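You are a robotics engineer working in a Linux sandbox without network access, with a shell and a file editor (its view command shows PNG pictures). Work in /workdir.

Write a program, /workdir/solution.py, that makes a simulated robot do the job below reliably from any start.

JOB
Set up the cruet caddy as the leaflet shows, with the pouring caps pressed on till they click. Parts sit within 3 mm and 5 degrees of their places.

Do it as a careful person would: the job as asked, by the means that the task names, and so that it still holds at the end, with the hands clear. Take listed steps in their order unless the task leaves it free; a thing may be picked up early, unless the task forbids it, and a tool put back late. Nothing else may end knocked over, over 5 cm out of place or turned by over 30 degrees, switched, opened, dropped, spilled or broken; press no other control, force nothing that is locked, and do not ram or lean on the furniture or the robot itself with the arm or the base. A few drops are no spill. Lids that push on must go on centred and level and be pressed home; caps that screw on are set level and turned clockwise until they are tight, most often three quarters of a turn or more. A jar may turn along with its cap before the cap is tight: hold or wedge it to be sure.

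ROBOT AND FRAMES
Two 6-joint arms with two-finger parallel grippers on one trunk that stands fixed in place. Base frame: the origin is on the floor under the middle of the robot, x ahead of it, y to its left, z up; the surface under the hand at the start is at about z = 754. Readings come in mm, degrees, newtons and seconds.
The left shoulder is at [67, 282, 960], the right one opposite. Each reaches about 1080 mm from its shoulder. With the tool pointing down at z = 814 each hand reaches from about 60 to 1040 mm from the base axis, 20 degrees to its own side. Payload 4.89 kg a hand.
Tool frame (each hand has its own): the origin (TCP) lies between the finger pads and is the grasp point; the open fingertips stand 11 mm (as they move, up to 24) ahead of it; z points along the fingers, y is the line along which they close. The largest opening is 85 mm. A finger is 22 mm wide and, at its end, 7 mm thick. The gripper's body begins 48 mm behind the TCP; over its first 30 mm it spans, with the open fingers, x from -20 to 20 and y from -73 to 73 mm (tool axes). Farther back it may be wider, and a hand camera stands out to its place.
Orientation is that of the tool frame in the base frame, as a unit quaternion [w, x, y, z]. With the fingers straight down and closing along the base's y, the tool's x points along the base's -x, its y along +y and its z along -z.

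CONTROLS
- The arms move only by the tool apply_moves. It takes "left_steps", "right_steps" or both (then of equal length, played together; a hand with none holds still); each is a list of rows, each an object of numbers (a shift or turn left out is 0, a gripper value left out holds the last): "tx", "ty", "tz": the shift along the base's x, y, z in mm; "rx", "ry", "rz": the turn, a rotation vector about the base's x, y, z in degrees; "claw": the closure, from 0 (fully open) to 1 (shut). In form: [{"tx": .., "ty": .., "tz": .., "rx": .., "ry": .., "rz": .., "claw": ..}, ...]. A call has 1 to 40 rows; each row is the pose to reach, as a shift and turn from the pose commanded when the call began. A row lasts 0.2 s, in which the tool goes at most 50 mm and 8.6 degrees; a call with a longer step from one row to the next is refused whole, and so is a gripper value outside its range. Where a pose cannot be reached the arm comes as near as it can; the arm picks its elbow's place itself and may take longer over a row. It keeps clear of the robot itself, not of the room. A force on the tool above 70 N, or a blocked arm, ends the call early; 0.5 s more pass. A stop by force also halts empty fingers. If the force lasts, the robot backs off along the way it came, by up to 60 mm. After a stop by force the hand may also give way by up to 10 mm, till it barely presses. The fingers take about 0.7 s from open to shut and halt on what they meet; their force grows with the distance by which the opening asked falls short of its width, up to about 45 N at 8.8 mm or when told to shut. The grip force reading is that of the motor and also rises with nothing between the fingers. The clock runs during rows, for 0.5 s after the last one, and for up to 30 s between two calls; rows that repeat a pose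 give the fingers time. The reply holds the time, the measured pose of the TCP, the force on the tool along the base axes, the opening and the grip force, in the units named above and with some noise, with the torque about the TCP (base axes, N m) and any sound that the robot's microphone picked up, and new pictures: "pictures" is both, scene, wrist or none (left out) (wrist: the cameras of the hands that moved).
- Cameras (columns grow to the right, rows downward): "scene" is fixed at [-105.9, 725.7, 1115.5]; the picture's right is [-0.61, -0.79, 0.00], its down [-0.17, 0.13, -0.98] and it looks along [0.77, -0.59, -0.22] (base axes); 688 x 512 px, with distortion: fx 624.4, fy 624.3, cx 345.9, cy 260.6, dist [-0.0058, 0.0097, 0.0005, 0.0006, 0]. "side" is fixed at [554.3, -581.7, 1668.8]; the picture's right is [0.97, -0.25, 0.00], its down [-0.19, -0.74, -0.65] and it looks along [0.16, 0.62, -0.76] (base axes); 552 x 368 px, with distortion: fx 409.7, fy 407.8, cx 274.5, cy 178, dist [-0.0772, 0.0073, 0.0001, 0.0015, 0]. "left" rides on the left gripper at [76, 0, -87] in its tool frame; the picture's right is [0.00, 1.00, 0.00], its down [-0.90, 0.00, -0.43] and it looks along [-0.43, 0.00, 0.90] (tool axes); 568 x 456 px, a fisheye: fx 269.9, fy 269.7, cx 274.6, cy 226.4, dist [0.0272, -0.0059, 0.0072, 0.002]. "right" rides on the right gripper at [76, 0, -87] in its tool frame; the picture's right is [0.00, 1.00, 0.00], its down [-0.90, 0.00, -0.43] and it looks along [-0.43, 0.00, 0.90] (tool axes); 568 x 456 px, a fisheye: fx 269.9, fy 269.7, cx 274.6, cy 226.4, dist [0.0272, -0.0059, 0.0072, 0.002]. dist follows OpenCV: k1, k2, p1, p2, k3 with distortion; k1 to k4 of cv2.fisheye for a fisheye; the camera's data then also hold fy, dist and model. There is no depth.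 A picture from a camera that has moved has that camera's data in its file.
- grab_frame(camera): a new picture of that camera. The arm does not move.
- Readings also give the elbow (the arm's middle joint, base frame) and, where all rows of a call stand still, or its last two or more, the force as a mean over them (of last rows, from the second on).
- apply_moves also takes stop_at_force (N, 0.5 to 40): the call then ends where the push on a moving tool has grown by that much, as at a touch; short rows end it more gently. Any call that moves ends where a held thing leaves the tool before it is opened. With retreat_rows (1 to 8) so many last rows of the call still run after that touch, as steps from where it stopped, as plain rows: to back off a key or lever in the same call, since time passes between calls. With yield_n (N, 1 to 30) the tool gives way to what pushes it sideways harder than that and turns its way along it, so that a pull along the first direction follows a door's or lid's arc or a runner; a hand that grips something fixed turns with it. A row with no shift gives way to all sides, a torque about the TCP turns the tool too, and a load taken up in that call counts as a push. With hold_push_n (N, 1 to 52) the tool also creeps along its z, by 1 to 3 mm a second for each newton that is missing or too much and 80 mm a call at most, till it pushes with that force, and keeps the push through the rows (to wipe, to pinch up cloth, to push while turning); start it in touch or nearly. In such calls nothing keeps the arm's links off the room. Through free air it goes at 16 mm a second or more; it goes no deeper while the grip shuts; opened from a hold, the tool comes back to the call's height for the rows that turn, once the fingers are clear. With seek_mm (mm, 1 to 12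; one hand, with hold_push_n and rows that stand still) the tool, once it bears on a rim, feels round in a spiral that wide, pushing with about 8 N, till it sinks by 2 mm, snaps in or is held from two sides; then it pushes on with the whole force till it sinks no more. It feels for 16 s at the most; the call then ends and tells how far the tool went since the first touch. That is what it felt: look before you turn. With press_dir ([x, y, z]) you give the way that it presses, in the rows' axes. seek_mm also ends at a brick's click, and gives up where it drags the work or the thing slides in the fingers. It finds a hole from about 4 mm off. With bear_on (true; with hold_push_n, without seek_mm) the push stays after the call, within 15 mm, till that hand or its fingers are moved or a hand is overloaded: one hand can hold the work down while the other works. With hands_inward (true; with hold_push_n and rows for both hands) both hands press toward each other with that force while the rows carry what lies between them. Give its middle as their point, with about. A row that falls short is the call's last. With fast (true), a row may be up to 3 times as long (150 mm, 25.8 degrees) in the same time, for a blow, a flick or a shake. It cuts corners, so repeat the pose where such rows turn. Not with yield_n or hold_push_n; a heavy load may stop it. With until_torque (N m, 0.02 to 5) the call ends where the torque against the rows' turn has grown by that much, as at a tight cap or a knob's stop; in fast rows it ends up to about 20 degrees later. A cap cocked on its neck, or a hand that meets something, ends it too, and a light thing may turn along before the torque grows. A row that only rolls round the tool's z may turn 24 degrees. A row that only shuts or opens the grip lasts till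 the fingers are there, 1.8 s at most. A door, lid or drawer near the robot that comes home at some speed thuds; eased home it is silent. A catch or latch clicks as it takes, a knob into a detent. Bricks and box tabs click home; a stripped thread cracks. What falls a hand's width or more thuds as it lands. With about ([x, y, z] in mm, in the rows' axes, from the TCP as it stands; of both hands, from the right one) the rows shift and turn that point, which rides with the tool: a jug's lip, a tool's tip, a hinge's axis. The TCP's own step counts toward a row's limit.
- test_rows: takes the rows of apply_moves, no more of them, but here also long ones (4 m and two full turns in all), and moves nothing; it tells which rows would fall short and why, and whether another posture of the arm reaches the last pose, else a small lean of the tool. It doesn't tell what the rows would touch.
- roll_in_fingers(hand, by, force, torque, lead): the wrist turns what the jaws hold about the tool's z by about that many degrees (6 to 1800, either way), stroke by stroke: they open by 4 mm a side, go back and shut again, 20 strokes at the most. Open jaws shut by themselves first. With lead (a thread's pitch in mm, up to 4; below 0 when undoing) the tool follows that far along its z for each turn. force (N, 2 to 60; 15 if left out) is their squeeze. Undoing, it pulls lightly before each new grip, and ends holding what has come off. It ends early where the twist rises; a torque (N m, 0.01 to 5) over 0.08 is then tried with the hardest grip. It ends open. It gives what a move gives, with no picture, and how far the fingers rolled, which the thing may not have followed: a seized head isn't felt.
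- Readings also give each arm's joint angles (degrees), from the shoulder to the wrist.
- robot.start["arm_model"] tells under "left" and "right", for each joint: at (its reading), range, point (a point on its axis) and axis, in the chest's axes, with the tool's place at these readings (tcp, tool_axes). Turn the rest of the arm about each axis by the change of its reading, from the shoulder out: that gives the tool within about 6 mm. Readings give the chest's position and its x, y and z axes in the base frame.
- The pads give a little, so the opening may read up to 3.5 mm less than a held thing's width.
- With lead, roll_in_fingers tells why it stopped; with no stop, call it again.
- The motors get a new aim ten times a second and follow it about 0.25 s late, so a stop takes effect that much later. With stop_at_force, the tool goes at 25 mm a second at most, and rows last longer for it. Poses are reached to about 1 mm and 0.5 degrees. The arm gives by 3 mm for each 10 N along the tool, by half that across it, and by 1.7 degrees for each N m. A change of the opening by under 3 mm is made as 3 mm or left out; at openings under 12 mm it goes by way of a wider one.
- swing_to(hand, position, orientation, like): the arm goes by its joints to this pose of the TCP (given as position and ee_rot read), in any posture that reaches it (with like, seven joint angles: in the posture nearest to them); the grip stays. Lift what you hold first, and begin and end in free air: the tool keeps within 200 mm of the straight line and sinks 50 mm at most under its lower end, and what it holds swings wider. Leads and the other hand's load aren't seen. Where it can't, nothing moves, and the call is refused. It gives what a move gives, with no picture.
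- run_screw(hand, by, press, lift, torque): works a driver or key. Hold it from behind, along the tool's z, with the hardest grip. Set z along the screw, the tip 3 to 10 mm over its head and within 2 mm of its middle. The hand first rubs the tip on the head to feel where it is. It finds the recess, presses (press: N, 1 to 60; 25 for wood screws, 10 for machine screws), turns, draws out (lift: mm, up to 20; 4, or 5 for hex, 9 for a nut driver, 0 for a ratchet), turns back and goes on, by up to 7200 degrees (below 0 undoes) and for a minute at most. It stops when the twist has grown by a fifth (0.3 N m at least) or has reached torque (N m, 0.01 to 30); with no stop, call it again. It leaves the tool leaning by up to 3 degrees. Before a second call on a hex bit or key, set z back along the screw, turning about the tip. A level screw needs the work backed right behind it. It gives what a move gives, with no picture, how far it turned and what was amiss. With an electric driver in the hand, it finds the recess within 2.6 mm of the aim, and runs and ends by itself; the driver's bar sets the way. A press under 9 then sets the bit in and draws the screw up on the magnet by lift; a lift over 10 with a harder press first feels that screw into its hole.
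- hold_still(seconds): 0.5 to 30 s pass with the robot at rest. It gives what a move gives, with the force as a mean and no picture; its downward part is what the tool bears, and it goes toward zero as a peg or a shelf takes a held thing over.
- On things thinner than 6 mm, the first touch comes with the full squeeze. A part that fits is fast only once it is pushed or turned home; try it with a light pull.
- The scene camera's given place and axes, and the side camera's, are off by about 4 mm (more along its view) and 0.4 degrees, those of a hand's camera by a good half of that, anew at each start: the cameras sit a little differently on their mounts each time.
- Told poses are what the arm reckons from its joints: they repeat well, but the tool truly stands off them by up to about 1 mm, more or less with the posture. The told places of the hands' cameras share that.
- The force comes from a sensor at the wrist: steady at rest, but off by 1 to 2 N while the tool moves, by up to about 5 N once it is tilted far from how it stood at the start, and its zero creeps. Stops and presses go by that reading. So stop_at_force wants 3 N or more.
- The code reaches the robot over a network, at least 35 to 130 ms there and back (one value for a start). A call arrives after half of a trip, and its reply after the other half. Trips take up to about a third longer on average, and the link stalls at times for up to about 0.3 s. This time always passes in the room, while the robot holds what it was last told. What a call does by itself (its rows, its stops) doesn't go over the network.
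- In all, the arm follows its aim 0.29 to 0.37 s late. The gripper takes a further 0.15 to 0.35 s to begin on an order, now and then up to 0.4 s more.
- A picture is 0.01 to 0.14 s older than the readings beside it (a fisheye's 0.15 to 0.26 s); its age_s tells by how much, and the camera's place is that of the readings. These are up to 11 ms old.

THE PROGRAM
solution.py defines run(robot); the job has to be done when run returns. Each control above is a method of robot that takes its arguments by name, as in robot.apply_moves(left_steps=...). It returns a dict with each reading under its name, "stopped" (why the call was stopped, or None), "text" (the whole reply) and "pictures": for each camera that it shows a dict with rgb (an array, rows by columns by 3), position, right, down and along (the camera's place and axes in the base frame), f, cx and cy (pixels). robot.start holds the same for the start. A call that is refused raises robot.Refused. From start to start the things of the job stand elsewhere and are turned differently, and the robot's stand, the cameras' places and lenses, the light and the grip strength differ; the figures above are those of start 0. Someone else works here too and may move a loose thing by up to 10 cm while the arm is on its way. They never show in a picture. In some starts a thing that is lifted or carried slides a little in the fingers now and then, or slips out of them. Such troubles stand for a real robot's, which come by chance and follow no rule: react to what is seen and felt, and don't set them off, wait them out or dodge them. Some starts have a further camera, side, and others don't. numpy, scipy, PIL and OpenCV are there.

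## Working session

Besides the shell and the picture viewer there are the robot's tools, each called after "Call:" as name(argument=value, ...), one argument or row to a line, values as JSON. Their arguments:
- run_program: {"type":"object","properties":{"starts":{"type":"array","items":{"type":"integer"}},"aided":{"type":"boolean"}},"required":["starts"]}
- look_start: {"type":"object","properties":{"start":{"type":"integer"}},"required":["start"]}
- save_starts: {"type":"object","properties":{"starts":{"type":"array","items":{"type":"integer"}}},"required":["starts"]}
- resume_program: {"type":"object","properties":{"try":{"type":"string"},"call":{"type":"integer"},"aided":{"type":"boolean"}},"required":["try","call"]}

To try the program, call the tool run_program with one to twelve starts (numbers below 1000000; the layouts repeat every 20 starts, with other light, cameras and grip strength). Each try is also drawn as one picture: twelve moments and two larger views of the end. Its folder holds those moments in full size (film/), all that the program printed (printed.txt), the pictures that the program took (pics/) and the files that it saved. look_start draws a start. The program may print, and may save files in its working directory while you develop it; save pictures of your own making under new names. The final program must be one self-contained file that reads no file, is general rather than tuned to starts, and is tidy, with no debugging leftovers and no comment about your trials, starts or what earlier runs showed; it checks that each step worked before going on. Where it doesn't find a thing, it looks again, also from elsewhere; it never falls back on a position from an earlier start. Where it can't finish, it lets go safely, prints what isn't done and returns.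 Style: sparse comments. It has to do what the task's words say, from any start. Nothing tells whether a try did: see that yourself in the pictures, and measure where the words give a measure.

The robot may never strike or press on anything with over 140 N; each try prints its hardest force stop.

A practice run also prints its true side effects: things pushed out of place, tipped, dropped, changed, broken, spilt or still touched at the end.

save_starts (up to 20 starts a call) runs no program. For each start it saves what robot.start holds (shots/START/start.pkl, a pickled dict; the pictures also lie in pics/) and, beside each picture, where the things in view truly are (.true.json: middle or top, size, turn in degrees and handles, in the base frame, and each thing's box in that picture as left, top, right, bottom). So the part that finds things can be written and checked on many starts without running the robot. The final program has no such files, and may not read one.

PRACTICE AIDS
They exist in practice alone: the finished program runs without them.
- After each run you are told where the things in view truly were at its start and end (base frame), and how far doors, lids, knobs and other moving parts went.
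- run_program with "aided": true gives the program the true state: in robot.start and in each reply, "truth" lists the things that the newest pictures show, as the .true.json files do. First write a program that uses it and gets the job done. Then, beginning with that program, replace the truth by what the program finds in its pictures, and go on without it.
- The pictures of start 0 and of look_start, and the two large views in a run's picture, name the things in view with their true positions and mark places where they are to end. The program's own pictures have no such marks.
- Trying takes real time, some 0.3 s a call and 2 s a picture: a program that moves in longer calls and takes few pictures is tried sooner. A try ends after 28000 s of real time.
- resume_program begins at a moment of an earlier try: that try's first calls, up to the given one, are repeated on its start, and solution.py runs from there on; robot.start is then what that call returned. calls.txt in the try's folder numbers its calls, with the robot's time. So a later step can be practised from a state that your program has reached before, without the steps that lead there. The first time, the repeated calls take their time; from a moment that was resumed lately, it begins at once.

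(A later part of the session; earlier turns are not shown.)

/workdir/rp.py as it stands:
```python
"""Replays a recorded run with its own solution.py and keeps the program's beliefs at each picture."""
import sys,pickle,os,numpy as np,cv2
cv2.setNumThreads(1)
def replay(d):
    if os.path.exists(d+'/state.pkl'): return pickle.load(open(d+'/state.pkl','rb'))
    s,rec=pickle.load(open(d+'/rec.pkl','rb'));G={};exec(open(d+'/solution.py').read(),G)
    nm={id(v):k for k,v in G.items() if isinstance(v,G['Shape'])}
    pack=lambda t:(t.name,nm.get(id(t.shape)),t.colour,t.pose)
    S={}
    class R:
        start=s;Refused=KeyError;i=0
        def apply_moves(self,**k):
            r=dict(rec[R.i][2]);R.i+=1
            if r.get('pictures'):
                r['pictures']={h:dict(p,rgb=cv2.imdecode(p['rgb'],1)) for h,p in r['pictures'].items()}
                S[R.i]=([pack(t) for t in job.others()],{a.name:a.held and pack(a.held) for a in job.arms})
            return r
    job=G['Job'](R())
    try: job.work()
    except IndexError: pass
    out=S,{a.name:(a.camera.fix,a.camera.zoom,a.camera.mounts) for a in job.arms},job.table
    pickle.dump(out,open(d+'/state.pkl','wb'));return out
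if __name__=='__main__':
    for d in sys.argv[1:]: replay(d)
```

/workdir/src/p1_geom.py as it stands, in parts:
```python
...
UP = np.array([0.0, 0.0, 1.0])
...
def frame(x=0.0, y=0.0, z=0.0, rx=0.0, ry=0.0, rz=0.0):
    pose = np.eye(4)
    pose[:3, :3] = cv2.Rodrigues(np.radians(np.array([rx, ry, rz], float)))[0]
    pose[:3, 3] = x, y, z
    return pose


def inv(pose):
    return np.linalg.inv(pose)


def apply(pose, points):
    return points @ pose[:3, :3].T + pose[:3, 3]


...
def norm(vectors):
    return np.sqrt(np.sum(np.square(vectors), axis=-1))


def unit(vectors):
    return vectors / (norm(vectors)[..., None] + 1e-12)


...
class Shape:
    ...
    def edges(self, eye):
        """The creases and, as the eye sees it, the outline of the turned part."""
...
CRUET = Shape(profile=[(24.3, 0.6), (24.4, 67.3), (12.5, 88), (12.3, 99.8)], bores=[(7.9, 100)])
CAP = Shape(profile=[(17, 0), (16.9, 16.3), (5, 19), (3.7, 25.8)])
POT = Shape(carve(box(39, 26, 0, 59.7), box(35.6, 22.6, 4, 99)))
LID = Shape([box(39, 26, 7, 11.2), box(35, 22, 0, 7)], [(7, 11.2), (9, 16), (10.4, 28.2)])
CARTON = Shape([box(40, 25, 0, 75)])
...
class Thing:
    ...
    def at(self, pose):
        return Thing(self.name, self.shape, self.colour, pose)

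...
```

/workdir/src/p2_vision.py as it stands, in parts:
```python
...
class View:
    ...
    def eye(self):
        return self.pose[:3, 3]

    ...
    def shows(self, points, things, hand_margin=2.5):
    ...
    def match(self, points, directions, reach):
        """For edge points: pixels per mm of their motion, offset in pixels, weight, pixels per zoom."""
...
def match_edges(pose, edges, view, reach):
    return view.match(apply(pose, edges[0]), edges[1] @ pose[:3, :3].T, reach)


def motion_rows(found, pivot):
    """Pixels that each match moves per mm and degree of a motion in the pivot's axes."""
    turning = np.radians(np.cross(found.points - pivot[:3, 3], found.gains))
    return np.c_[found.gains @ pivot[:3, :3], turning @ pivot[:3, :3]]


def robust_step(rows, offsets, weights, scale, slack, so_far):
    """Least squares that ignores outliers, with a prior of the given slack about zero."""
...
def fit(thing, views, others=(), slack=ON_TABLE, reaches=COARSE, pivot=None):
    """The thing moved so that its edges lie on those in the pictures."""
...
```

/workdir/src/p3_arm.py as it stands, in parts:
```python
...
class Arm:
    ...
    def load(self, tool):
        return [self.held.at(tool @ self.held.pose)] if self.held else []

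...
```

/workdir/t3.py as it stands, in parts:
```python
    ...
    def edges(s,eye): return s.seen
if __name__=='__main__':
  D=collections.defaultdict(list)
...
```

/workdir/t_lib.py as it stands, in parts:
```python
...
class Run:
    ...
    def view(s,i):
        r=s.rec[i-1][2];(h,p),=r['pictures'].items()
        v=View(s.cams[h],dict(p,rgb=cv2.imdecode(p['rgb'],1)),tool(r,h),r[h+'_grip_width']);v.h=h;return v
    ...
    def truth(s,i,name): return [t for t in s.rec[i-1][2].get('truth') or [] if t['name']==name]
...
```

```bash
cd /workdir && cat > potlog.py <<'E'
import sys,pickle,numpy as np
from scipy.spatial.transform import Rotation
np.set_printoptions(precision=1,suppress=True,linewidth=170)
def tool(r,h):
    w,x,y,z=r[h+'_ee_rot'];T=np.eye(4);T[:3,:3]=Rotation.from_quat([x,y,z,w]).as_matrix();T[:3,3]=r[h+'_position'];return T
for d in sys.argv[2:]:
    s,rec=pickle.load(open(d+'/rec.pkl','rb'));print('##',d);cad=None;last=None
    for i,(n,k,r) in enumerate(rec):
        if not r.get('pictures'): continue
        T={t['name']:t for t in r.get('truth') or []}
        cad=T.get('cruet caddy',cad)
        t=T.get(sys.argv[1])
        if not t or not cad: continue
        h,=r['pictures']
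        a=np.radians(cad['yaw']);R=np.array([[np.cos(a),np.sin(a),0],[-np.sin(a),np.cos(a),0],[0,0,1]])
        c=np.array(t['centre'],float)
        if last is not None and np.allclose(c,last) and r[h+'_gripper_force']<2: continue
        last=c
        print(i+1,h,'caddy',R@(c-cad['centre']),'yaw %.1f'%((t['yaw']-cad['yaw']+90)%180-90),'tilt',t['tilt'],'tool',(np.linalg.inv(tool(r,h))@np.r_[c,1])[:3] if r[h+'_gripper_force']>2 else '',r[h+'_grip_width'],'tooly',(R@tool(r,h)[:3,1]))
E
python3 potlog.py "chilli pot" runs/011_start{62,72,66,67,70,71}; sed -n 133,147p runs/011_start62/log.txt;  grep -n -A14 "== chilli" runs/011_start72/log.txt | head -16
```

```text
## runs/011_start62
5 right caddy [ 235.6 -138.9    7. ] yaw -7.0 tilt 0 tool  85.3 tooly [-0.5  0.9 -0. ]
42 left caddy [ 235.6 -138.9    7. ] yaw -7.0 tilt 0 tool [-261.4  316.8   15.8] 6.1 tooly [ 0.9 -0.3 -0. ]
46 left caddy [ 235.6 -138.9    7. ] yaw -7.0 tilt 0 tool [-231.5 -129.   102.3] 6.1 tooly [ 0.  1. -0.]
51 left caddy [ 235.6 -138.9    7. ] yaw -7.0 tilt 0 tool [-232.6 -129.9   61.9] 6.1 tooly [-0.  1. -0.]
68 left caddy [ 235.6 -138.9    7. ] yaw -7.0 tilt 0 tool [ 248.5 -399.    20.7] 6.1 tooly [-1.   0.3 -0. ]
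72 left caddy [ 235.6 -138.9    7. ] yaw -7.0 tilt 0 tool [-146.8  248.8  101.8] 6.1 tooly [ 1.  0. -0.]
77 left caddy [ 235.6 -138.9    7. ] yaw -7.0 tilt 0 tool [-146.2  250.    61.7] 6.1 tooly [ 1. -0.  0.]
94 left caddy [ 235.6 -138.9    7. ] yaw -7.0 tilt 0 tool [-428.7  -26.3  102. ] 8.1 tooly [1.  0.3 0. ]
98 left caddy [ 235.6 -138.9    7. ] yaw -7.0 tilt 0 tool [-233.8 -209.8  184.3] 8.1 tooly [-0.  1.  0.]
103 left caddy [ 235.6 -138.9    7. ] yaw -7.0 tilt 0 tool [-235.5 -207.2  143.2] 8.1 tooly [ 0.  1. -0.]
119 left caddy [ 235.6 -138.9    7. ] yaw -7.0 tilt 0 tool [-381.9  152.4   42.7] 47.3 tooly [ 0.5  0.9 -0. ]
123 left caddy [ 235.6 -138.9    7. ] yaw -7.0 tilt 0 tool [-298.6  -18.6  149. ] 47.3 tooly [0.3 1.  0. ]
125 left caddy [ 235.6 -138.9    7. ] yaw -7.0 tilt 0 tool [-299.   -17.   108.2] 47.3 tooly [ 0.3  1.  -0. ]
144 right caddy [ 235.6 -138.9    7. ] yaw -7.0 tilt 0 tool [-371.   237.7   46.7] 47.6 tooly [-0.  1.  0.]
148 right caddy [ 235.6 -138.9    7. ] yaw -7.0 tilt 0 tool [ 163.4 -282.7  148.4] 47.6 tooly [-1.  0. -0.]
150 right caddy [ 235.6 -138.9    7. ] yaw -7.0 tilt 0 tool [ 164.3 -282.2  110.3] 47.6 tooly [-1.  0. -0.]
169 left caddy [ 235.6 -138.9    7. ] yaw -7.0 tilt 0 tool [-171.1  160.8   -5.4] 34.5 tooly [0.5 0.9 0. ]
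173 left caddy [ 235.6 -138.9    7. ] yaw -7.0 tilt 0 tool [-297.4  -17.8  149.4] 34.5 tooly [ 0.3  1.  -0. ]
175 left caddy [ 235.6 -138.9    7. ] yaw -7.0 tilt 0 tool [-298.1  -18.2  110.5] 34.5 tooly [ 0.3  1.  -0. ]
198 right caddy [ 235.6 -138.9    7. ] yaw -7.0 tilt 0 tool [-44.5 224.2   9. ] 33.6 tooly [-0.7  0.7  0. ]
202 right caddy [ 235.6 -138.9    7. ] yaw -7.0 tilt 0 tool [-315.  -151.5  145.1] 33.6 tooly [-0.5  0.8  0. ]
215 right caddy [ 235.6 -138.9    7. ] yaw -7.0 tilt 0 tool [-336.6 -153.    -6.9] 33.6 tooly [-0.6  0.8 -0. ]
219 right caddy [ 235.6 -138.9    7. ] yaw -7.0 tilt 0 tool [  -1.9 -326.   149. ] 33.6 tooly [-0.9  0.5  0. ]
221 right caddy [ 235.6 -138.9    7. ] yaw -7.0 tilt 0 tool [  -0.4 -325.9  109. ] 33.6 tooly [-0.9  0.5  0. ]
247 left caddy [ 235.6 -138.9    7. ] yaw -7.0 tilt 0 tool [ 1.8 36.5 33.7] 4.1 tooly [ 1.  -0.1 -0. ]
251 left caddy [ 35.4 -44.2 114. ] yaw 0.0 tilt 0 tool [ 1.6 37.6 33.1] 4.1 tooly [-1.  0.  0.]
253 left caddy [ 34.4 -45.3  74. ] yaw 0.0 tilt 0 tool [ 1.2 37.4 33.5] 4.1 tooly [-1.  0. -0.]
261 left caddy [ 35.4 -44.2  15. ] yaw 0.0 tilt 0 tool  85.3 tooly [-0.9  0.4 -0. ]
272 right caddy [ 35.4 -44.2  15. ] yaw 0.0 tilt 0 tool [107.3 280.7  36.2] 79.5 tooly [-0.  1. -0.]
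276 right caddy [ 35.4 -44.2  15. ] yaw 0.0 tilt 0 tool [ 69.3  -2.2 141.9] 79.2 tooly [-1.  0.  0.]
278 right caddy [ 35.4 -44.2  15. ] yaw 0.0 tilt 0 tool [ 68.5   1.  104. ] 79.2 tooly [-1. -0. -0.]
297 right caddy [ 35.4 -44.2  15. ] yaw 0.0 tilt 0 tool [371.  264.6  -2.9] 20.0 tooly [ 0.7  0.7 -0. ]
301 right caddy [ 35.4 -44.2  15. ] yaw 0.0 tilt 0 tool [ -1.1  -0.3 112.6] 20.0 tooly [-1.  0.  0.]
303 right caddy [ 35.4 -44.2  15. ] yaw 0.0 tilt 0 tool [-0.6  0.4 72.7] 20.0 tooly [-1.  0.  0.]
310 right caddy [ 35.4 -45.2  15. ] yaw 0.0 tilt 0 tool  84.7 tooly [-0.7 -0.7 -0. ]
## runs/011_start72
5 right caddy [-251.1  335.     7. ] yaw 27.0 tilt 0 tool  85.0 tooly [ 0.9 -0.4 -0. ]
42 left caddy [-251.1  335.     7. ] yaw 27.0 tilt 0 tool [ 671.2 -109.2   19. ] 5.9 tooly [0.9 0.5 0. ]
46 left caddy [-251.1  335.     7. ] yaw 27.0 tilt 0 tool [-254.4 -344.    99.9] 5.9 tooly [-0. -1.  0.]
51 left caddy [-251.1  335.     7. ] yaw 27.0 tilt 0 tool [-255.1 -343.9   63.6] 5.9 tooly [-0. -1.  0.]
68 left caddy [-251.1  335.     7. ] yaw 27.0 tilt 0 tool [ 657.1 -193.7   21.2] 5.9 tooly [0.9 0.5 0. ]
72 left caddy [-251.1  335.     7. ] yaw 27.0 tilt 0 tool [ 328.2 -234.3  104.3] 5.9 tooly [ 1.  0. -0.]
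77 left caddy [-251.1  335.     7. ] yaw 27.0 tilt 0 tool [ 325.7 -238.1   63.8] 5.9 tooly [ 1. -0.  0.]
94 left caddy [-251.1  335.     7. ] yaw 27.0 tilt 0 tool [630.7 -88.3  97.9] 8.2 tooly [ 0.9  0.3 -0. ]
98 left caddy [-251.1  335.     7. ] yaw 27.0 tilt 0 tool [-250.1 -264.7  186. ] 8.2 tooly [-0. -1.  0.]
103 left caddy [-251.1  335.     7. ] yaw 27.0 tilt 0 tool [-251.4 -263.5  145.8] 8.2 tooly [-0. -1.  0.]
122 right caddy [-251.1  335.     7. ] yaw 27.0 tilt 0 tool [ -77.5 -210.5   44.6] 48.4 tooly [ 0.6 -0.8 -0. ]
126 right caddy [-251.1  335.     7. ] yaw 27.0 tilt 0 tool [ 121.4 -411.3  151.9] 48.4 tooly [ 0.7 -0.7 -0. ]
128 right caddy [-251.1  335.     7. ] yaw 27.0 tilt 0 tool [ 125.1 -410.3  111.6] 48.4 tooly [ 0.7 -0.7 -0. ]
147 right caddy [-251.1  335.     7. ] yaw 27.0 tilt 0 tool [   4.9 -157.6   43.3] 47.6 tooly [ 0.6 -0.8  0. ]
151 right caddy [-251.1  335.     7. ] yaw 27.0 tilt 0 tool [ 247.1 -275.9  150.9] 47.6 tooly [ 1.  -0.3 -0. ]
153 right caddy [-251.1  335.     7. ] yaw 27.0 tilt 0 tool [ 247.  -276.   110.5] 47.6 tooly [ 1.  -0.3 -0. ]
171 right caddy [-251.1  335.     7. ] yaw 27.0 tilt 0 tool [-143.     2.9   -7.1] 33.9 tooly [ 0.4 -0.9 -0. ]
175 right caddy [-251.1  335.     7. ] yaw 27.0 tilt 0 tool [ 227.1 -365.2  147.3] 33.9 tooly [ 0.9 -0.5  0. ]
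177 right caddy [-251.1  335.     7. ] yaw 27.0 tilt 0 tool [ 226.6 -364.6  109.6] 33.9 tooly [ 0.9 -0.5 -0. ]
203 right caddy [-251.1  335.     7. ] yaw 27.0 tilt 0 tool [  18.7 -446.7   -5.3] 34.3 tooly [ 0.9 -0.3  0. ]
207 right caddy [-251.1  335.     7. ] yaw 27.0 tilt 0 tool [ 170.8 -327.5  149.4] 34.3 tooly [ 0.9 -0.5 -0. ]
209 right caddy [-251.1  335.     7. ] yaw 27.0 tilt 0 tool [ 166.  -331.9  106.6] 34.3 tooly [ 0.9 -0.5  0. ]
233 right caddy [-251.1  335.     7. ] yaw 26.0 tilt 0 tool [  2.2 -37.6  33. ] 3.9 tooly [-0.9 -0.4  0. ]
237 right caddy [ 33.9 -42.  114. ] yaw 0.0 tilt 0 tool [  1.7 -36.7  32.5] 3.9 tooly [ 1.  0. -0.]
239 right caddy [ 33.3 -41.2  74. ] yaw 0.0 tilt 0 tool [  1.9 -37.3  33.2] 3.9 tooly [ 1.  0. -0.]
247 right caddy [ 33.9 -42.   15. ] yaw 0.0 tilt 0 tool  85.0 tooly [0.3 1.  0. ]
258 right caddy [ 33.9 -42.   15. ] yaw 0.0 tilt 0 tool [257.9 402.  -26.1] 79.2 tooly [ 0.6 -0.8  0. ]
262 right caddy [ 33.9 -42.   15. ] yaw 0.0 tilt 0 tool [-189.  -104.6  155.8] 79.2 tooly [ 0.9 -0.3 -0. ]
276 left caddy [ 33.9 -42.   15. ] yaw 0.0 tilt 0 tool [-221.4 -103.9   38.3] 79.6 tooly [ 0.9 -0.3  0. ]
280 left caddy [ 33.9 -42.   15. ] yaw 0.0 tilt 0 tool [ 66.6   0.  143.3] 79.6 tooly [-1. -0. -0.]
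282 left caddy [ 33.9 -42.   15. ] yaw 0.0 tilt 0 tool [ 67.1  -1.  103.9] 79.6 tooly [-1.  0.  0.]
302 right caddy [ 33.9 -42.   15. ] yaw 0.0 tilt 0 tool [381.1 266.   -0.5] 19.9 tooly [-0.8 -0.6 -0. ]
306 right caddy [ 33.9 -42.   15. ] yaw 0.0 tilt 0 tool [  0.7   0.2 114.7] 19.9 tooly [1. 0. 0.]
308 right caddy [ 33.9 -42.   15. ] yaw 0.0 tilt 0 tool [-1.2  0.6 73.8] 19.9 tooly [ 1.  0. -0.]
315 right caddy [ 34.1 -40.6  15. ] yaw 0.0 tilt 0 tool  85.0 tooly [0.3 1.  0. ]
## runs/011_start66
5 right caddy [ 208.8 -315.5    7. ] yaw -61.0 tilt 0 tool  85.2 tooly [-0.5  0.9 -0. ]
42 left caddy [ 208.8 -315.5    7. ] yaw -61.0 tilt 0 tool [-628.7 -223.1   19.7] 6.0 tooly [0.8 0.6 0. ]
46 left caddy [ 208.8 -315.5    7. ] yaw -61.0 tilt 0 tool [-208.5 -304.8  102.6] 6.0 tooly [0. 1. 0.]
51 left caddy [ 208.8 -315.5    7. ] yaw -61.0 tilt 0 tool [-205.  -306.4   67. ] 6.0 tooly [-0.  1. -0.]
70 left caddy [ 208.8 -315.5    7. ] yaw -61.0 tilt 0 tool [-613.5 -134.5   17.7] 6.0 tooly [0.8 0.6 0. ]
74 left caddy [ 208.8 -315.5    7. ] yaw -61.0 tilt 0 tool [-288.5  223.   103.1] 6.0 tooly [1. 0. 0.]
79 left caddy [ 208.8 -315.5    7. ] yaw -61.0 tilt 0 tool [-288.9  223.3   60.7] 6.0 tooly [ 1.  0. -0.]
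96 left caddy [ 208.8 -315.5    7. ] yaw -61.0 tilt 0 tool [-556.6 -377.4  100.9] 7.9 tooly [ 0.8  0.6 -0. ]
100 left caddy [ 208.8 -315.5    7. ] yaw -61.0 tilt 0 tool [-211.7 -384.9  181.9] 7.9 tooly [0. 1. 0.]
105 left caddy [ 208.8 -315.5    7. ] yaw -61.0 tilt 0 tool [-208.1 -385.8  146.2] 7.9 tooly [-0.  1. -0.]
130 right caddy [ 208.8 -315.5    7. ] yaw -61.0 tilt 0 tool [230.4 -46.3 -14.1] 48.0 tooly [-0.3  1.   0. ]
134 right caddy [ 208.8 -315.5    7. ] yaw -61.0 tilt 0 tool [-224.7 -190.   169.8] 48.0 tooly [-0.3  1.   0. ]
148 left caddy [ 208.8 -315.5    7. ] yaw -61.0 tilt 0 tool [-291.6  131.6   43.7] 47.3 tooly [ 0.7  0.7 -0. ]
152 left caddy [ 208.8 -315.5    7. ] yaw -61.0 tilt 0 tool [-359.7 -107.9  149.1] 47.3 tooly [0.5 0.9 0. ]
154 left caddy [ 208.8 -315.5    7. ] yaw -61.0 tilt 0 tool [-360.8 -103.   109.2] 47.3 tooly [ 0.5  0.9 -0. ]
173 right caddy [ 208.8 -315.5    7. ] yaw -61.0 tilt 0 tool [  34.4 -252.1   43.8] 47.3 tooly [-0.3  1.  -0. ]
177 right caddy [ 208.8 -315.5    7. ] yaw -61.0 tilt 0 tool [ 340.3 -259.2  148. ] 47.3 tooly [-1. -0.  0.]
179 right caddy [ 208.8 -315.5    7. ] yaw -61.0 tilt 0 tool [ 339.9 -257.9  111.5] 47.3 tooly [-1. -0. -0.]
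199 left caddy [ 208.8 -315.5    7. ] yaw -61.0 tilt 0 tool [ -91.  -335.1   -7.2] 34.3 tooly [0.2 1.  0. ]
203 left caddy [ 208.8 -315.5    7. ] yaw -61.0 tilt 0 tool [-358.  -109.8  150.6] 34.3 tooly [ 0.5  0.9 -0. ]
205 left caddy [ 208.8 -315.5    7. ] yaw -61.0 tilt 0 tool [-359.6 -107.2  109.8] 34.3 tooly [0.5 0.9 0. ]
230 right caddy [ 208.8 -315.5    7. ] yaw -61.0 tilt 0 tool [ 143.4 -283.4   -5.9] 34.3 tooly [-0.3  1.   0. ]
234 right caddy [ 208.8 -315.5    7. ] yaw -61.0 tilt 0 tool [ 165.7 -394.3  146.5] 34.3 tooly [-0.9  0.5  0. ]
236 right caddy [ 208.8 -315.5    7. ] yaw -61.0 tilt 0 tool [ 166.2 -394.   106.3] 34.3 tooly [-0.9  0.5  0. ]
259 right caddy [ 208.8 -315.5    7. ] yaw -61.0 tilt 0 tool [ 0.3 23.8 33.9] 4.1 tooly [0.9 0.5 0. ]
263 right caddy [ 32.3 -43.4 113. ] yaw 0.0 tilt 0 tool [ 0.7 23.9 33.6] 4.1 tooly [-0.  1.  0.]
265 right caddy [ 32.4 -44.4  74. ] yaw 0.0 tilt 0 tool [ 1.2 23.5 33.1] 4.1 tooly [-0.  1.  0.]
273 right caddy [ 32.3 -43.4  15. ] yaw 0.0 tilt 0 tool  85.2 tooly [0.8 0.6 0. ]
283 right caddy [ 32.3 -43.4  15. ] yaw 0.0 tilt 0 tool [221.6 288.3  39.3] 79.7 tooly [ 0.5  0.8 -0. ]
287 right caddy [ 32.3 -43.4  15. ] yaw 0.0 tilt 0 tool [ 67.8   1.3 144. ] 79.7 tooly [-1.  0. -0.]
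289 right caddy [ 32.3 -43.4  15. ] yaw 0.0 tilt 0 tool [ 67.7   0.7 103.7] 79.7 tooly [-1. -0. -0.]
308 right caddy [ 32.3 -43.4  15. ] yaw 0.0 tilt 0 tool [-40.  243.    0.1] 19.9 tooly [-0.3  1.  -0. ]
312 right caddy [ 32.3 -43.4  15. ] yaw 0.0 tilt 0 tool [ -0.1   0.3 113.8] 19.9 tooly [-0.  1. -0.]
314 right caddy [ 32.3 -43.4  15. ] yaw 0.0 tilt 0 tool [-0.2  0.1 74. ] 19.9 tooly [0. 1. 0.]
## runs/011_start67
5 right caddy [-112.1  239.     7. ] yaw -56.0 tilt 0 tool  85.2 tooly [ 0.6 -0.8 -0. ]
42 left caddy [-112.1  239.     7. ] yaw -56.0 tilt 0 tool [ 470.9 -200.5   21.2] 6.0 tooly [ 1.  -0.2 -0. ]
46 left caddy [-112.1  239.     7. ] yaw -56.0 tilt 0 tool [-112.8 -249.7  101.8] 6.0 tooly [ 0. -1.  0.]
51 left caddy [-112.1  239.     7. ] yaw -56.0 tilt 0 tool [-112.7 -249.6   62.1] 6.0 tooly [ 0. -1.  0.]
72 left caddy [-112.1  239.     7. ] yaw -56.0 tilt 0 tool [ 492.5 -283.8   18.4] 6.0 tooly [ 1.  -0.2  0. ]
76 left caddy [-112.1  239.     7. ] yaw -56.0 tilt 0 tool [266.4 -94.7 103.3] 6.0 tooly [ 1.  0. -0.]
81 left caddy [-112.1  239.     7. ] yaw -56.0 tilt 0 tool [266.9 -95.8  63.1] 6.0 tooly [ 1.  0. -0.]
98 left caddy [-112.1  239.     7. ] yaw -56.0 tilt 0 tool [449.7 186.   98.1] 7.9 tooly [ 1.   0.2 -0. ]
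102 left caddy [-112.1  239.     7. ] yaw -56.0 tilt 0 tool [-110.5 -168.8  185.2] 7.9 tooly [ 0. -1. -0.]
107 left caddy [-112.1  239.     7. ] yaw -56.0 tilt 0 tool [-109.9 -168.5  145.1] 7.9 tooly [-0. -1.  0.]
124 right caddy [-112.1  239.     7. ] yaw -56.0 tilt 0 tool [194.  176.9  44.1] 48.0 tooly [ 0.2 -1.  -0. ]
128 right caddy [-112.1  239.     7. ] yaw -56.0 tilt 0 tool [ 154.8 -243.7  151.3] 48.0 tooly [ 0.7 -0.7 -0. ]
130 right caddy [-112.1  239.     7. ] yaw -56.0 tilt 0 tool [ 157.  -244.5  108.7] 48.0 tooly [ 0.7 -0.7  0. ]
149 left caddy [-112.1  239.     7. ] yaw -56.0 tilt 0 tool [ 176.2 -254.9   45.5] 47.5 tooly [-0. -1. -0.]
153 left caddy [-112.1  239.     7. ] yaw -56.0 tilt 0 tool [-213.8   63.6  151.7] 47.5 tooly [-1. -0.  0.]
155 left caddy [-112.1  239.     7. ] yaw -56.0 tilt 0 tool [-214.3   62.5  111. ] 47.5 tooly [-1. -0.  0.]
175 left caddy [-112.1  239.     7. ] yaw -56.0 tilt 0 tool [116.6  28.4  -6.1] 34.3 tooly [ 1.   0.2 -0. ]
179 left caddy [-112.1  239.     7. ] yaw -56.0 tilt 0 tool [  13.9 -289.   151.3] 34.3 tooly [ 0.3 -1.  -0. ]
181 left caddy [-112.1  239.     7. ] yaw -56.0 tilt 0 tool [  12.2 -290.8  107.3] 34.3 tooly [ 0.3 -1.   0. ]
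204 left caddy [-112.1  239.     7. ] yaw -56.0 tilt 0 tool [ 101.8 -212.2   -5.9] 34.3 tooly [-0. -1.  0.]
208 left caddy [-112.1  239.     7. ] yaw -56.0 tilt 0 tool [ 155.7 -161.2  149.1] 34.3 tooly [ 0.9 -0.5 -0. ]
210 left caddy [-112.1  239.     7. ] yaw -56.0 tilt 0 tool [ 154.7 -161.7  109.5] 34.3 tooly [ 0.9 -0.5 -0. ]
233 left caddy [-111.2  239.2    7. ] yaw -57.0 tilt 0 tool [  1.6 -25.   33.6] 4.1 tooly [-0.8 -0.5  0. ]
237 left caddy [ 35.6 -43.7 113. ] yaw 0.0 tilt 1 tool [  2.7 -23.7  33.3] 4.1 tooly [ 0. -1.  0.]
239 left caddy [ 35.6 -43.7  74. ] yaw 0.0 tilt 0 tool [  2.2 -23.8  33.4] 4.1 tooly [ 0. -1. -0.]
247 left caddy [ 35.6 -43.7  15. ] yaw 0.0 tilt 0 tool  85.2 tooly [-1.   0.1  0. ]
258 right caddy [ 35.6 -43.7  15. ] yaw 0.0 tilt 0 tool [ 87.5 629.8 -10.1] 49.7 tooly [ 0.8 -0.6 -0. ]
262 right caddy [ 35.6 -43.7  15. ] yaw 0.0 tilt 0 tool [-69.1 210.2 150.4] 49.7 tooly [ 0.7 -0.7  0. ]
280 left caddy [ 35.6 -43.7  15. ] yaw 0.0 tilt 0 tool [211.9 126.3  35.4] 78.0 tooly [-0.7 -0.7 -0. ]
284 left caddy [ 35.6 -43.7  15. ] yaw 0.0 tilt 0 tool [ 68.7  -2.7 143.1] 77.5 tooly [-1. -0.  0.]
286 left caddy [ 35.6 -43.7  15. ] yaw 0.0 tilt 0 tool [ 70.1  -1.8 103.1] 77.5 tooly [-1.  0. -0.]
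306 right caddy [ 35.6 -43.7  15. ] yaw 0.0 tilt 0 tool [247.5 417.1 -63.5] 19.9 tooly [ 0.5 -0.9  0. ]
310 right caddy [ 35.6 -43.7  15. ] yaw 0.0 tilt 0 tool [-111.   209.2   95.4] 19.9 tooly [ 0.7 -0.7 -0. ]
324 left caddy [ 35.6 -43.7  15. ] yaw 0.0 tilt 0 tool [117.8 217.8   0.8] 19.7 tooly [-0.3 -1.   0. ]
328 left caddy [ 35.6 -43.7  15. ] yaw 0.0 tilt 0 tool [  1.    0.7 114.5] 19.7 tooly [ 0.5 -0.9 -0. ]
330 left caddy [ 35.6 -43.7  15. ] yaw 0.0 tilt 0 tool [-0.1  0.6 75.1] 19.7 tooly [ 0.5 -0.9 -0. ]
## runs/011_start70
5 right caddy [ -37.  -149.6    7. ] yaw -11.0 tilt 0 tool  85.2 tooly [-0.6  0.8  0. ]
43 left caddy [ -37.  -149.6    7. ] yaw -11.0 tilt 0 tool [-410.8   64.3   18.2] 6.0 tooly [1.  0.2 0. ]
47 left caddy [ -37.  -149.6    7. ] yaw -11.0 tilt 0 tool [  40.  -140.4  102.6] 6.0 tooly [ 0.  1. -0.]
52 left caddy [ -37.  -149.6    7. ] yaw -11.0 tilt 0 tool [  40.1 -140.5   62.6] 6.0 tooly [0. 1. 0.]
69 left caddy [ -37.  -149.6    7. ] yaw -11.0 tilt 0 tool [ 432.1 -148.6   19.2] 6.0 tooly [-1.  -0.2  0. ]
73 left caddy [ -37.  -149.6    7. ] yaw -11.0 tilt 0 tool [-121.4  -23.2  105.2] 6.0 tooly [ 1. -0.  0.]
78 left caddy [ -37.  -149.6    7. ] yaw -11.0 tilt 0 tool [-122.2  -21.7   64.3] 6.0 tooly [ 1. -0. -0.]
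95 left caddy [ -37.  -149.6    7. ] yaw -11.0 tilt 0 tool [501.2 180.1 102. ] 8.1 tooly [-1.  -0.2  0. ]
99 left caddy [ -37.  -149.6    7. ] yaw -11.0 tilt 0 tool [  39.9 -219.6  184. ] 8.1 tooly [-0.  1.  0.]
104 left caddy [ -37.  -149.6    7. ] yaw -11.0 tilt 0 tool [  36.6 -219.6  145.6] 8.1 tooly [ 0.  1. -0.]
120 left caddy [ -37.  -149.6    7. ] yaw -11.0 tilt 0 tool [-14.3 104.3  45.4] 48.0 tooly [0.4 0.9 0. ]
124 left caddy [ -37.  -149.6    7. ] yaw -11.0 tilt 0 tool [ -37.  -100.5  151.7] 48.0 tooly [ 0.3  1.  -0. ]
126 left caddy [ -37.  -149.6    7. ] yaw -11.0 tilt 0 tool [-38.3 -99.7 111.5] 48.0 tooly [ 0.3  1.  -0. ]
145 right caddy [ -37.  -149.6    7. ] yaw -11.0 tilt 0 tool [ 44.2 263.6  43.6] 47.2 tooly [-0.2  1.   0. ]
149 right caddy [ -37.  -149.6    7. ] yaw -11.0 tilt 0 tool [173.8 -12.1 151.4] 47.2 tooly [-1.  0.  0.]
151 right caddy [ -37.  -149.6    7. ] yaw -11.0 tilt 0 tool [173.2 -11.4 111.5] 47.2 tooly [-1.  0. -0.]
171 left caddy [ -37.  -149.6    7. ] yaw -11.0 tilt 0 tool [-134.7 -178.5   -6.2] 34.1 tooly [0.1 1.  0. ]
175 left caddy [ -37.  -149.6    7. ] yaw -11.0 tilt 0 tool [-38.7 -99.6 148.9] 34.1 tooly [ 0.3  1.  -0. ]
177 left caddy [ -37.  -149.6    7. ] yaw -11.0 tilt 0 tool [ -39.4 -100.   109.3] 34.1 tooly [0.3 1.  0. ]
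213 left caddy [ -37.  -149.6    7. ] yaw -11.0 tilt 0 tool [-221.6  246.1   -5.3] 34.5 tooly [0.6 0.8 0. ]
217 left caddy [ -37.  -149.6    7. ] yaw -11.0 tilt 0 tool [146.  -97.8 149.2] 34.5 tooly [-0.9  0.5  0. ]
219 left caddy [ -37.  -149.6    7. ] yaw -11.0 tilt 0 tool [145.2 -96.7 108.6] 34.5 tooly [-0.9  0.5  0. ]
245 right caddy [ -37.  -149.6    7. ] yaw -11.0 tilt 0 tool [-0.2 23.9 33.9] 4.0 tooly [ 0.2  1.  -0. ]
249 right caddy [ 33.3 -44.3 114. ] yaw -1.0 tilt 0 tool [ 0.3 23.3 33.4] 4.0 tooly [ 0.  1. -0.]
251 right caddy [ 34.3 -44.2  73. ] yaw 0.0 tilt 0 tool [ 0.4 23.7 33.7] 4.0 tooly [0. 1. 0.]
259 right caddy [ 34.3 -44.2  15. ] yaw 0.0 tilt 0 tool  85.2 tooly [ 0.8  0.6 -0. ]
270 right caddy [ 34.3 -44.2  15. ] yaw 0.0 tilt 0 tool [-107.2   64.1   32.3] 49.7 tooly [-0.9  0.3  0. ]
274 right caddy [ 34.3 -44.2  15. ] yaw 0.0 tilt 0 tool [-191.9 -343.1   94. ] 49.7 tooly [-0.9  0.4 -0. ]
288 left caddy [ 34.3 -44.2  15. ] yaw 0.0 tilt 0 tool [-342.   191.4   37.1] 79.6 tooly [0.4 0.9 0. ]
292 left caddy [ 34.3 -44.2  15. ] yaw 0.0 tilt 0 tool [ 67.5   0.2 142.9] 79.2 tooly [-1.  0. -0.]
294 left caddy [ 34.3 -44.2  15. ] yaw 0.0 tilt 0 tool [ 68.3   0.2 102.9] 79.2 tooly [-1.  0.  0.]
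313 left caddy [ 34.3 -44.2  15. ] yaw 0.0 tilt 0 tool [-126.4  227.6   -0.1] 20.0 tooly [0.6 0.8 0. ]
317 left caddy [ 34.3 -44.2  15. ] yaw 0.0 tilt 0 tool [ -0.    0.8 114.3] 20.0 tooly [ 0.  1. -0.]
319 left caddy [ 34.3 -44.2  15. ] yaw 0.0 tilt 0 tool [-0.4 -0.6 74.6] 20.0 tooly [0. 1. 0.]
326 left caddy [ 33.2 -43.3  15. ] yaw 0.0 tilt 0 tool  85.2 tooly [-1.   0.3 -0. ]
## runs/011_start71
5 right caddy [  89.5 -352.4    7. ] yaw 23.0 tilt 0 tool  85.3 tooly [-0.8  0.6  0. ]
42 left caddy [  89.5 -352.4    7. ] yaw 23.0 tilt 0 tool [-509.7 -409.9   21.4] 5.9 tooly [ 0.6  0.8 -0. ]
46 left caddy [  89.5 -352.4    7. ] yaw 23.0 tilt 0 tool [ -85.8 -342.7  101.2] 5.9 tooly [-0.  1.  0.]
51 left caddy [  89.5 -352.4    7. ] yaw 23.0 tilt 0 tool [ -86.3 -343.2   62.2] 5.9 tooly [-0.  1.  0.]
68 left caddy [  89.5 -352.4    7. ] yaw 23.0 tilt 0 tool [-493.  -327.5   20.5] 5.9 tooly [ 0.6  0.8 -0. ]
72 left caddy [  89.5 -352.4    7. ] yaw 23.0 tilt 0 tool [ 362.3 -104.1  101.5] 5.9 tooly [-1. -0.  0.]
77 left caddy [  89.5 -352.4    7. ] yaw 23.0 tilt 0 tool [ 361.4 -104.7   62. ] 5.9 tooly [-1. -0.  0.]
94 left caddy [  89.5 -352.4    7. ] yaw 23.0 tilt 0 tool [675.6 141.5 102. ] 8.1 tooly [-1.  -0.2 -0. ]
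98 left caddy [  89.5 -352.4    7. ] yaw 23.0 tilt 0 tool [ -87.5 -423.2  184. ] 8.1 tooly [-0.  1.  0.]
103 left caddy [  89.5 -352.4    7. ] yaw 23.0 tilt 0 tool [ -92.4 -421.5  143.4] 8.1 tooly [0. 1. 0.]
122 left caddy [  89.5 -352.4    7. ] yaw 23.0 tilt 0 tool [ 205.8 -438.    43.6] 48.1 tooly [-0.2  1.   0. ]
126 left caddy [  89.5 -352.4    7. ] yaw 23.0 tilt 0 tool [-141.3 -307.6  147.9] 48.1 tooly [0. 1. 0.]
128 left caddy [  89.5 -352.4    7. ] yaw 23.0 tilt 0 tool [-136.2 -309.6  110. ] 48.1 tooly [-0.  1. -0.]
147 right caddy [  89.5 -352.4    7. ] yaw 23.0 tilt 0 tool [ 323.3 -136.6   46.2] 48.9 tooly [-0.7  0.8 -0. ]
151 right caddy [  89.5 -352.4    7. ] yaw 23.0 tilt 0 tool [ 376.  -139.   151.1] 48.9 tooly [-1.  0. -0.]
153 right caddy [  89.5 -352.4    7. ] yaw 23.0 tilt 0 tool [ 374.4 -138.8  112.8] 48.9 tooly [-1.  0.  0.]
171 right caddy [  89.5 -352.4    7. ] yaw 23.0 tilt 0 tool [458.   68.   -9.8] 34.0 tooly [-0.8  0.6  0. ]
175 right caddy [  89.5 -352.4    7. ] yaw 23.0 tilt 0 tool [ 197.  -274.7  147.1] 34.0 tooly [-0.9  0.5  0. ]
177 right caddy [  89.5 -352.4    7. ] yaw 23.0 tilt 0 tool [ 200.7 -273.1  106.8] 34.0 tooly [-0.9  0.5 -0. ]
200 right caddy [  89.5 -352.4    7. ] yaw 23.0 tilt 0 tool [ 84.8 -83.8  -6.1] 34.3 tooly [-0.7  0.8  0. ]
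204 right caddy [  89.5 -352.4    7. ] yaw 23.0 tilt 0 tool [ 327.1 -231.9  149.2] 34.3 tooly [-1.   0.3 -0. ]
206 right caddy [  89.5 -352.4    7. ] yaw 23.0 tilt 0 tool [ 327.5 -231.6  108.4] 34.3 tooly [-1.   0.3 -0. ]
231 left caddy [  90.  -353.3    7. ] yaw 22.0 tilt 0 tool [ 0.8 23.9 32.9] 4.1 tooly [-0.4  0.9  0. ]
235 left caddy [ 33.1 -42.8 113. ] yaw 0.0 tilt 0 tool [ 1.4 25.1 32.1] 4.1 tooly [-0.  1. -0.]
237 left caddy [ 32.2 -43.3  74. ] yaw 0.0 tilt 0 tool [ 1.5 24.6 32.4] 4.1 tooly [-0.  1.  0.]
245 left caddy [ 33.1 -42.8  15. ] yaw 0.0 tilt 0 tool  85.3 tooly [ 1.  -0.2 -0. ]
256 right caddy [ 33.1 -42.8  15. ] yaw 0.0 tilt 0 tool [280.7 327.5  31.9] 79.7 tooly [ 0.4  0.9 -0. ]
260 right caddy [ 33.1 -42.8  15. ] yaw 0.0 tilt 0 tool [ 67.2   1.  142.2] 79.7 tooly [-1. -0. -0.]
262 right caddy [ 33.1 -42.8  15. ] yaw 0.0 tilt 0 tool [ 66.7   0.6 102.6] 79.7 tooly [-1. -0.  0.]
282 left caddy [ 33.1 -42.8  15. ] yaw 0.0 tilt 0 tool [81.8 97.9 -0.9] 20.0 tooly [-0.3  1.  -0. ]
286 left caddy [ 33.1 -42.8  15. ] yaw 0.0 tilt 0 tool [ -0.5   1.4 113.1] 20.0 tooly [ 0.  1. -0.]
288 left caddy [ 33.1 -42.8  15. ] yaw 0.0 tilt 0 tool [-0.6  0.6 74.5] 20.0 tooly [ 0.  1. -0.]
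[238] == chilli pot 18.29 left 52
[241] track chilli pot <1.19 1.00 -2.26 | -0.00 -0.00 -1.16> 0.81
[243] track chilli pot <-0.04 0.10 0.23 | -0.00 0.00 0.01> 0.73
[247] grip 4.10 39.60
[247] held 0.57
[251] load <-0.01 0.00 -0.41 | -0.00 0.06 0.00> 0.75 0.75
[251] track caddy <-0.58 -0.52 0.23 | 0.00 -0.00 -0.14> 0.90
[253] load <-0.01 0.00 -0.37 | -0.00 0.05 0.00> 0.72 0.72
[253] track caddy <0.04 0.02 0.18 | 0.00 -0.00 0.03> 0.82
[256]   * {'stopped': 'stopped in row 6 (left hand): the force on the tool changed by as much as w'}
[256] lowered -1.57 <0.06 0.55 -1.57 | -0.00 0.08 -0.11>
[263] track caddy <-0.18 0.06 -0.07 | 0.00 -0.00 0.07> 0.88
[263] track chilli pot <0.71 -1.10 -0.00 | -0.00 -0.00 -0.29> 0.81
[263] sits chilli pot <34.71 -44.60 8.00 | -0.00 -0.00 -0.29> <0.71 -1.10 -0.00 | -0.00 -0.00 -0.29>
[263] == wipes carton 36.21 right 52
127:[225] == chilli pot 15.49 right 52
128-[227] track chilli pot <-3.02 -1.36 -2.08 | 0.00 -0.00 -0.94> 0.81
129-[229] track chilli pot <0.24 -0.05 0.52 | 0.00 0.00 -0.20> 0.69
130-[233] grip 3.90 24.60
131-[233] held 0.59
132-[237] load <-0.00 0.01 0.30 | 0.00 0.35 -0.00> 0.75 0.75
133-[237] track caddy <0.27 -0.13 -0.37 | -0.00 -0.00 0.07> 0.93
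134-[239] load <-0.00 0.01 0.24 | 0.00 0.42 -0.00> 0.74 0.74
135-[239] track caddy <-0.04 0.16 -0.09 | -0.00 -0.00 -0.05> 0.82
136-[242]   * {'stopped': 'stopped in row 6 (right hand): the force on the tool changed by as much as '}
137-[242] lowered -1.79 <-0.09 -0.45 -1.79 | -0.01 0.10 0.02>
138-[249] track caddy <-0.22 -0.19 -0.33 | -0.00 0.00 0.00> 0.89
139-[249] track chilli pot <0.23 1.79 -0.00 | -0.00 -0.00 0.21> 0.85
140-[249] sits chilli pot <34.23 -41.71 8.00 | -0.00 -0.00 0.21> <0.23 1.79 -0.00 | -0.00 -0.00 0.21>
141-[249] == wipes carton inf None 52
--
```

```bash
cd /workdir && export OMP_NUM_THREADS=1 && (python3 rp.py runs/011_start{62,66,67,70} & python3 rp.py runs/011_start{71,72,75,77}; wait) 2>&1 | tail -5; ls runs/*/state.pkl
cat > bias.py <<'E'
from t_lib import *
import glob
TN={'pot lid':'chilli pot lid','blue cap':'pouring cap','red cap':'pouring cap','caddy':'cruet caddy'}
out=collections.defaultdict(list)
for d in sys.argv[1:]:
    R=Run(d);seen={}
    for i,(things,held) in R.S.items():
        r=R.rec[i-1][2];h,=r['pictures']
        if not held[h]: continue
        n,sh,c,P=held[h];T=tool(r,h);b=Thing(n,globals()[sh],c,T@P)
        tr=R.truth(i,TN.get(n,n));cd=R.truth(i,'cruet caddy')
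        if not tr or not cd: continue
        e=min((np.array(t['centre'])-b.centre for t in tr),key=norm)
        ec=np.array(cd[0]['centre'])-R.things(i)['caddy'].centre
        if norm((b.centre-R.things(i)['caddy'].centre)[:2])<90 and norm(e)<5: seen.setdefault(n,[]).append(np.r_[e@T[:3,:3],ec@T[:3,:3]])
    for n in seen: out[n].append(np.mean(seen[n],0))
for n,v in out.items():
    v=np.array(v);print('%-14s'%n,len(v),'held',v[:,:3].mean(0),v[:,:3].std(0),'caddy',v[:,3:5].mean(0),v[:,3:5].std(0),'diff',(v[:,:2]-v[:,3:5]).mean(0),(v[:,:2]-v[:,3:5]).std(0))
E
python3 bias.py $(ls runs/01*/state.pkl | xargs -n1 dirname)
```

```text
Trying again: the short divider is not where it was
Trying again: no hand can take the short divider where it is
Trying again: no hand can take the short divider where it is
Trying again: the short divider is not where it was
Trying again: no hand can take the short divider where it is
runs/007_start41/state.pkl
runs/007_start43/state.pkl
runs/007_start44/state.pkl
runs/007_start48/state.pkl
runs/007_start49/state.pkl
runs/007_start53/state.pkl
runs/007_start54/state.pkl
runs/007_start56/state.pkl
runs/007_start58/state.pkl
runs/007_start59/state.pkl
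runs/010_start48/state.pkl
runs/010_start56/state.pkl
runs/010_start60/state.pkl
runs/010_start65/state.pkl
runs/011_start62/state.pkl
runs/011_start66/state.pkl
runs/011_start67/state.pkl
runs/011_start70/state.pkl
runs/011_start71/state.pkl
runs/011_start72/state.pkl
runs/011_start75/state.pkl
runs/011_start77/state.pkl
long divider   12 held [-0.17  0.15 -0.92] [0.61 0.49 0.88] caddy [-0.12  0.13] [0.69 0.3 ] diff [-0.05  0.02] [0.54 0.57]
short divider  11 held [ 0.33  0.09 -0.89] [0.64 0.43 0.37] caddy [-0.14 -0.08] [0.42 0.78] diff [0.47 0.17] [0.56 0.41]
vinegar cruet  11 held [ 0.07  0.23 -0.01] [0.29 0.5  0.74] caddy [-0.12  0.09] [0.66 0.42] diff [0.2  0.14] [0.55 0.64]
soy cruet      11 held [ 0.27  0.14 -1.23] [0.37 0.73 0.88] caddy [-0.04 -0.14] [0.31 0.67] diff [0.31 0.29] [0.19 0.93]
blue cap       11 held [ 0.73  0.18 -2.02] [0.64 0.22 0.88] caddy [-0.03 -0.  ] [0.61 0.47] diff [0.76 0.19] [0.36 0.38]
red cap        11 held [ 0.57 -0.03 -1.34] [0.45 0.54 0.9 ] caddy [-0.11 -0.01] [0.36 0.64] diff [ 0.68 -0.02] [0.44 0.73]
chilli pot     10 held [ 1.04 -0.11 -1.49] [0.73 0.46 0.91] caddy [-0.06  0.01] [0.56 0.52] diff [ 1.09 -0.12] [0.62 0.51]
wipes carton   10 held [ 0.45  0.1  -0.55] [0.27 0.3  0.96] caddy [ 0.15 -0.1 ] [0.32 0.65] diff [0.31 0.19] [0.41 0.52]
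pot lid        10 held [ 1.01  0.23 -1.81] [0.43 0.28 0.36] caddy [-0.25  0.07] [0.56 0.52] diff [1.27 0.16] [0.57 0.3 ]
number sign    10 held [ 0.02  0.08 -0.27] [0.51 0.43 0.6 ] caddy [-0.1   0.12] [0.77 0.32] diff [ 0.12 -0.05] [0.62 0.35]
```

```bash
cd /workdir && export OMP_NUM_THREADS=1 && cat > picks.py <<'E'
from t_lib import *
import glob,re
TN={'pot lid':'chilli pot lid','blue cap':'pouring cap','red cap':'pouring cap','caddy':'cruet caddy'}
def picks(pattern='runs/01*/state.pkl'):
    for f in sorted(glob.glob(pattern)):
        d=f[:-10];R=Run(d);L=open(d+'/log.txt').read().split('\n')
        for k,l in enumerate(L):
            if re.match(r'\[\d+\] grip',l):
                m=[re.match(r'\[(\d+)\] track ([a-z ]+) <',x) for x in L[k-2:k]]
                if all(m):
                    i=[int(x[1]) for x in m];n=m[0][2];th=R.things(i[1])
                    tr=R.truth(i[1],TN.get(n,n))
                    if not tr: continue
                    t=min(tr,key=lambda t:norm(np.array(t['centre'])-th[n].centre))
                    yield R,n,[R.view(j) for j in i],th.pop(n),list(th.values()),t
if __name__=='__main__':
  P=list(picks())
  for sh,nm in((POT,'pot'),(LID,'lid'),(CAP,'cap'),(CARTON,'carton'),(CRUET,'cruet')):
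    sets=[p for p in P if p[3].shape is sh];classes={};blocks=[]
    for k,(R,n,V,th,oth,t) in enumerate(sets):
        pose=th.pose.copy();pose[2,3]=R.table;th=fit(th.at(pose),V,oth,(9,9,.01,.01,.01,9))
        for v in V:
            pts,dirs,outw=sh.edges(apply(inv(th.pose),v.eye));s=v.shows(apply(th.pose,pts+.4*outw),[th,*oth]);pts,dirs,outw=pts[s],dirs[s],outw[s]
            f=match_edges(th.pose,(pts,dirs),v,3);g=f.gains@th.pose[:3,:3];mr=motion_rows(f,frame(*th.centre))[:,[0,1,5]]
            for j in range(len(pts)):
                p=pts[j];vert=abs(dirs[j,2])>.3
                rad=unit(outw[j]*(1,1,0)) if vert else np.cross(dirs[j],UP);rad=rad*np.sign(rad@p)
                key=('v',int(norm(p[:2])/4)*4) if vert else (round(p[2],1),round(rad@p,1))
                blocks.append((k,classes.setdefault(key,len(classes)),mr[j],g[j]@rad,0 if vert else g[j,2],f.offsets[j],f.contrast[j]*f.length[j]))
    n=3*len(sets);A=np.zeros((len(blocks),n+2*len(classes)))
    for j,(k,c,mr,a,b,o,w) in enumerate(blocks): A[j,3*k:3*k+3]=mr;A[j,n+2*c:n+2*c+2]=a,b
    o,w=np.array([b[5:] for b in blocks]).T
    x=robust_step(A,o,w,.6,[5]*n+[.3]*(2*len(classes)),0)
    print(nm,len(sets))
    for key,c in classes.items(): print('  ',key,'n',int(sum(b[6] for b in blocks if b[1]==c)),'/',sum(b[1]==c for b in blocks),x[n+2*c:n+2*c+2])
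E
python3 picks.py 2>&1 | sed 's/np.float64//g'
```

```text
pot 11
   ((0.0), (26.0)) n 507 / 574 [-0.36  0.69]
   ((0.0), (39.0)) n 352 / 455 [-0.38  0.18]
   ('v', 44) n 626 / 1630 [-0.63  0.  ]
   ((59.7), (26.0)) n 1343 / 1374 [-0.41  0.19]
   ((4.0), (22.6)) n 553 / 642 [ 0.01 -0.61]
   ((59.7), (22.6)) n 1318 / 1323 [-0.18  0.32]
   ((59.7), (39.0)) n 995 / 1027 [-0.57  0.23]
   ((4.0), (35.6)) n 310 / 372 [-0.56 -0.32]
   ((59.7), (35.6)) n 854 / 855 [-0.19  0.25]
   ('v', 40) n 475 / 725 [-0.27  0.  ]
lid 12
   ((11.2), (26.0)) n 1911 / 1912 [-0.18 -0.48]
   ((7.0), (26.0)) n 709 / 720 [-0.63  0.65]
   ((7.0), (39.0)) n 324 / 324 [-0.59  0.43]
   ((11.2), (39.0)) n 1294 / 1296 [-0.24 -0.  ]
   ('v', 44) n 73 / 133 [-0.84  0.  ]
   ((28.2), (10.4)) n 698 / 792 [-1.02 -0.31]
   ('v', 8) n 257 / 410 [0.06 0.  ]
   ('v', 4) n 18 / 52 [0.24 0.  ]
   ((0.0), (22.0)) n 72 / 72 [-0.62  0.43]
   ('v', 40) n 2 / 2 [-0.03  0.  ]
cap 31
   ((0.0), (17.0)) n 2033 / 2170 [-0.42  0.09]
   ((16.3), (16.9)) n 4347 / 4396 [-0.31  0.5 ]
   ((25.8), (3.7)) n 712 / 930 [-0.85 -0.61]
   ('v', 16) n 880 / 1364 [-0.24  0.  ]
   ('v', 4) n 261 / 496 [0.18 0.  ]
   ('v', 0) n 60 / 124 [-0.09  0.  ]
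carton 12
   ((75.0), (25.0)) n 1549 / 1584 [-0.03 -0.26]
   ((0.0), (25.0)) n 661 / 662 [-0.27  0.12]
   ((75.0), (40.0)) n 1008 / 1008 [-0.06 -0.14]
   ('v', 44) n 840 / 1504 [-0.44  0.  ]
   ((0.0), (40.0)) n 84 / 84 [-0.43  0.4 ]
cruet 24
   ((0.6), (24.3)) n 1044 / 1342 [-0.13  0.69]
   ((67.3), (24.4)) n 2411 / 2452 [-0.02  0.27]
   ((99.8), (12.3)) n 1512 / 1536 [ 0.09 -1.16]
   ((100.0), (7.9)) n 1008 / 1008 [-0.12  0.35]
   ('v', 24) n 1710 / 4228 [0.06 0.  ]
   ('v', 12) n 559 / 774 [-0.1  0. ]
   ('v', 20) n 14 / 20 [0.04 0.  ]
   ('v', 16) n 14 / 18 [0.04 0.  ]
```

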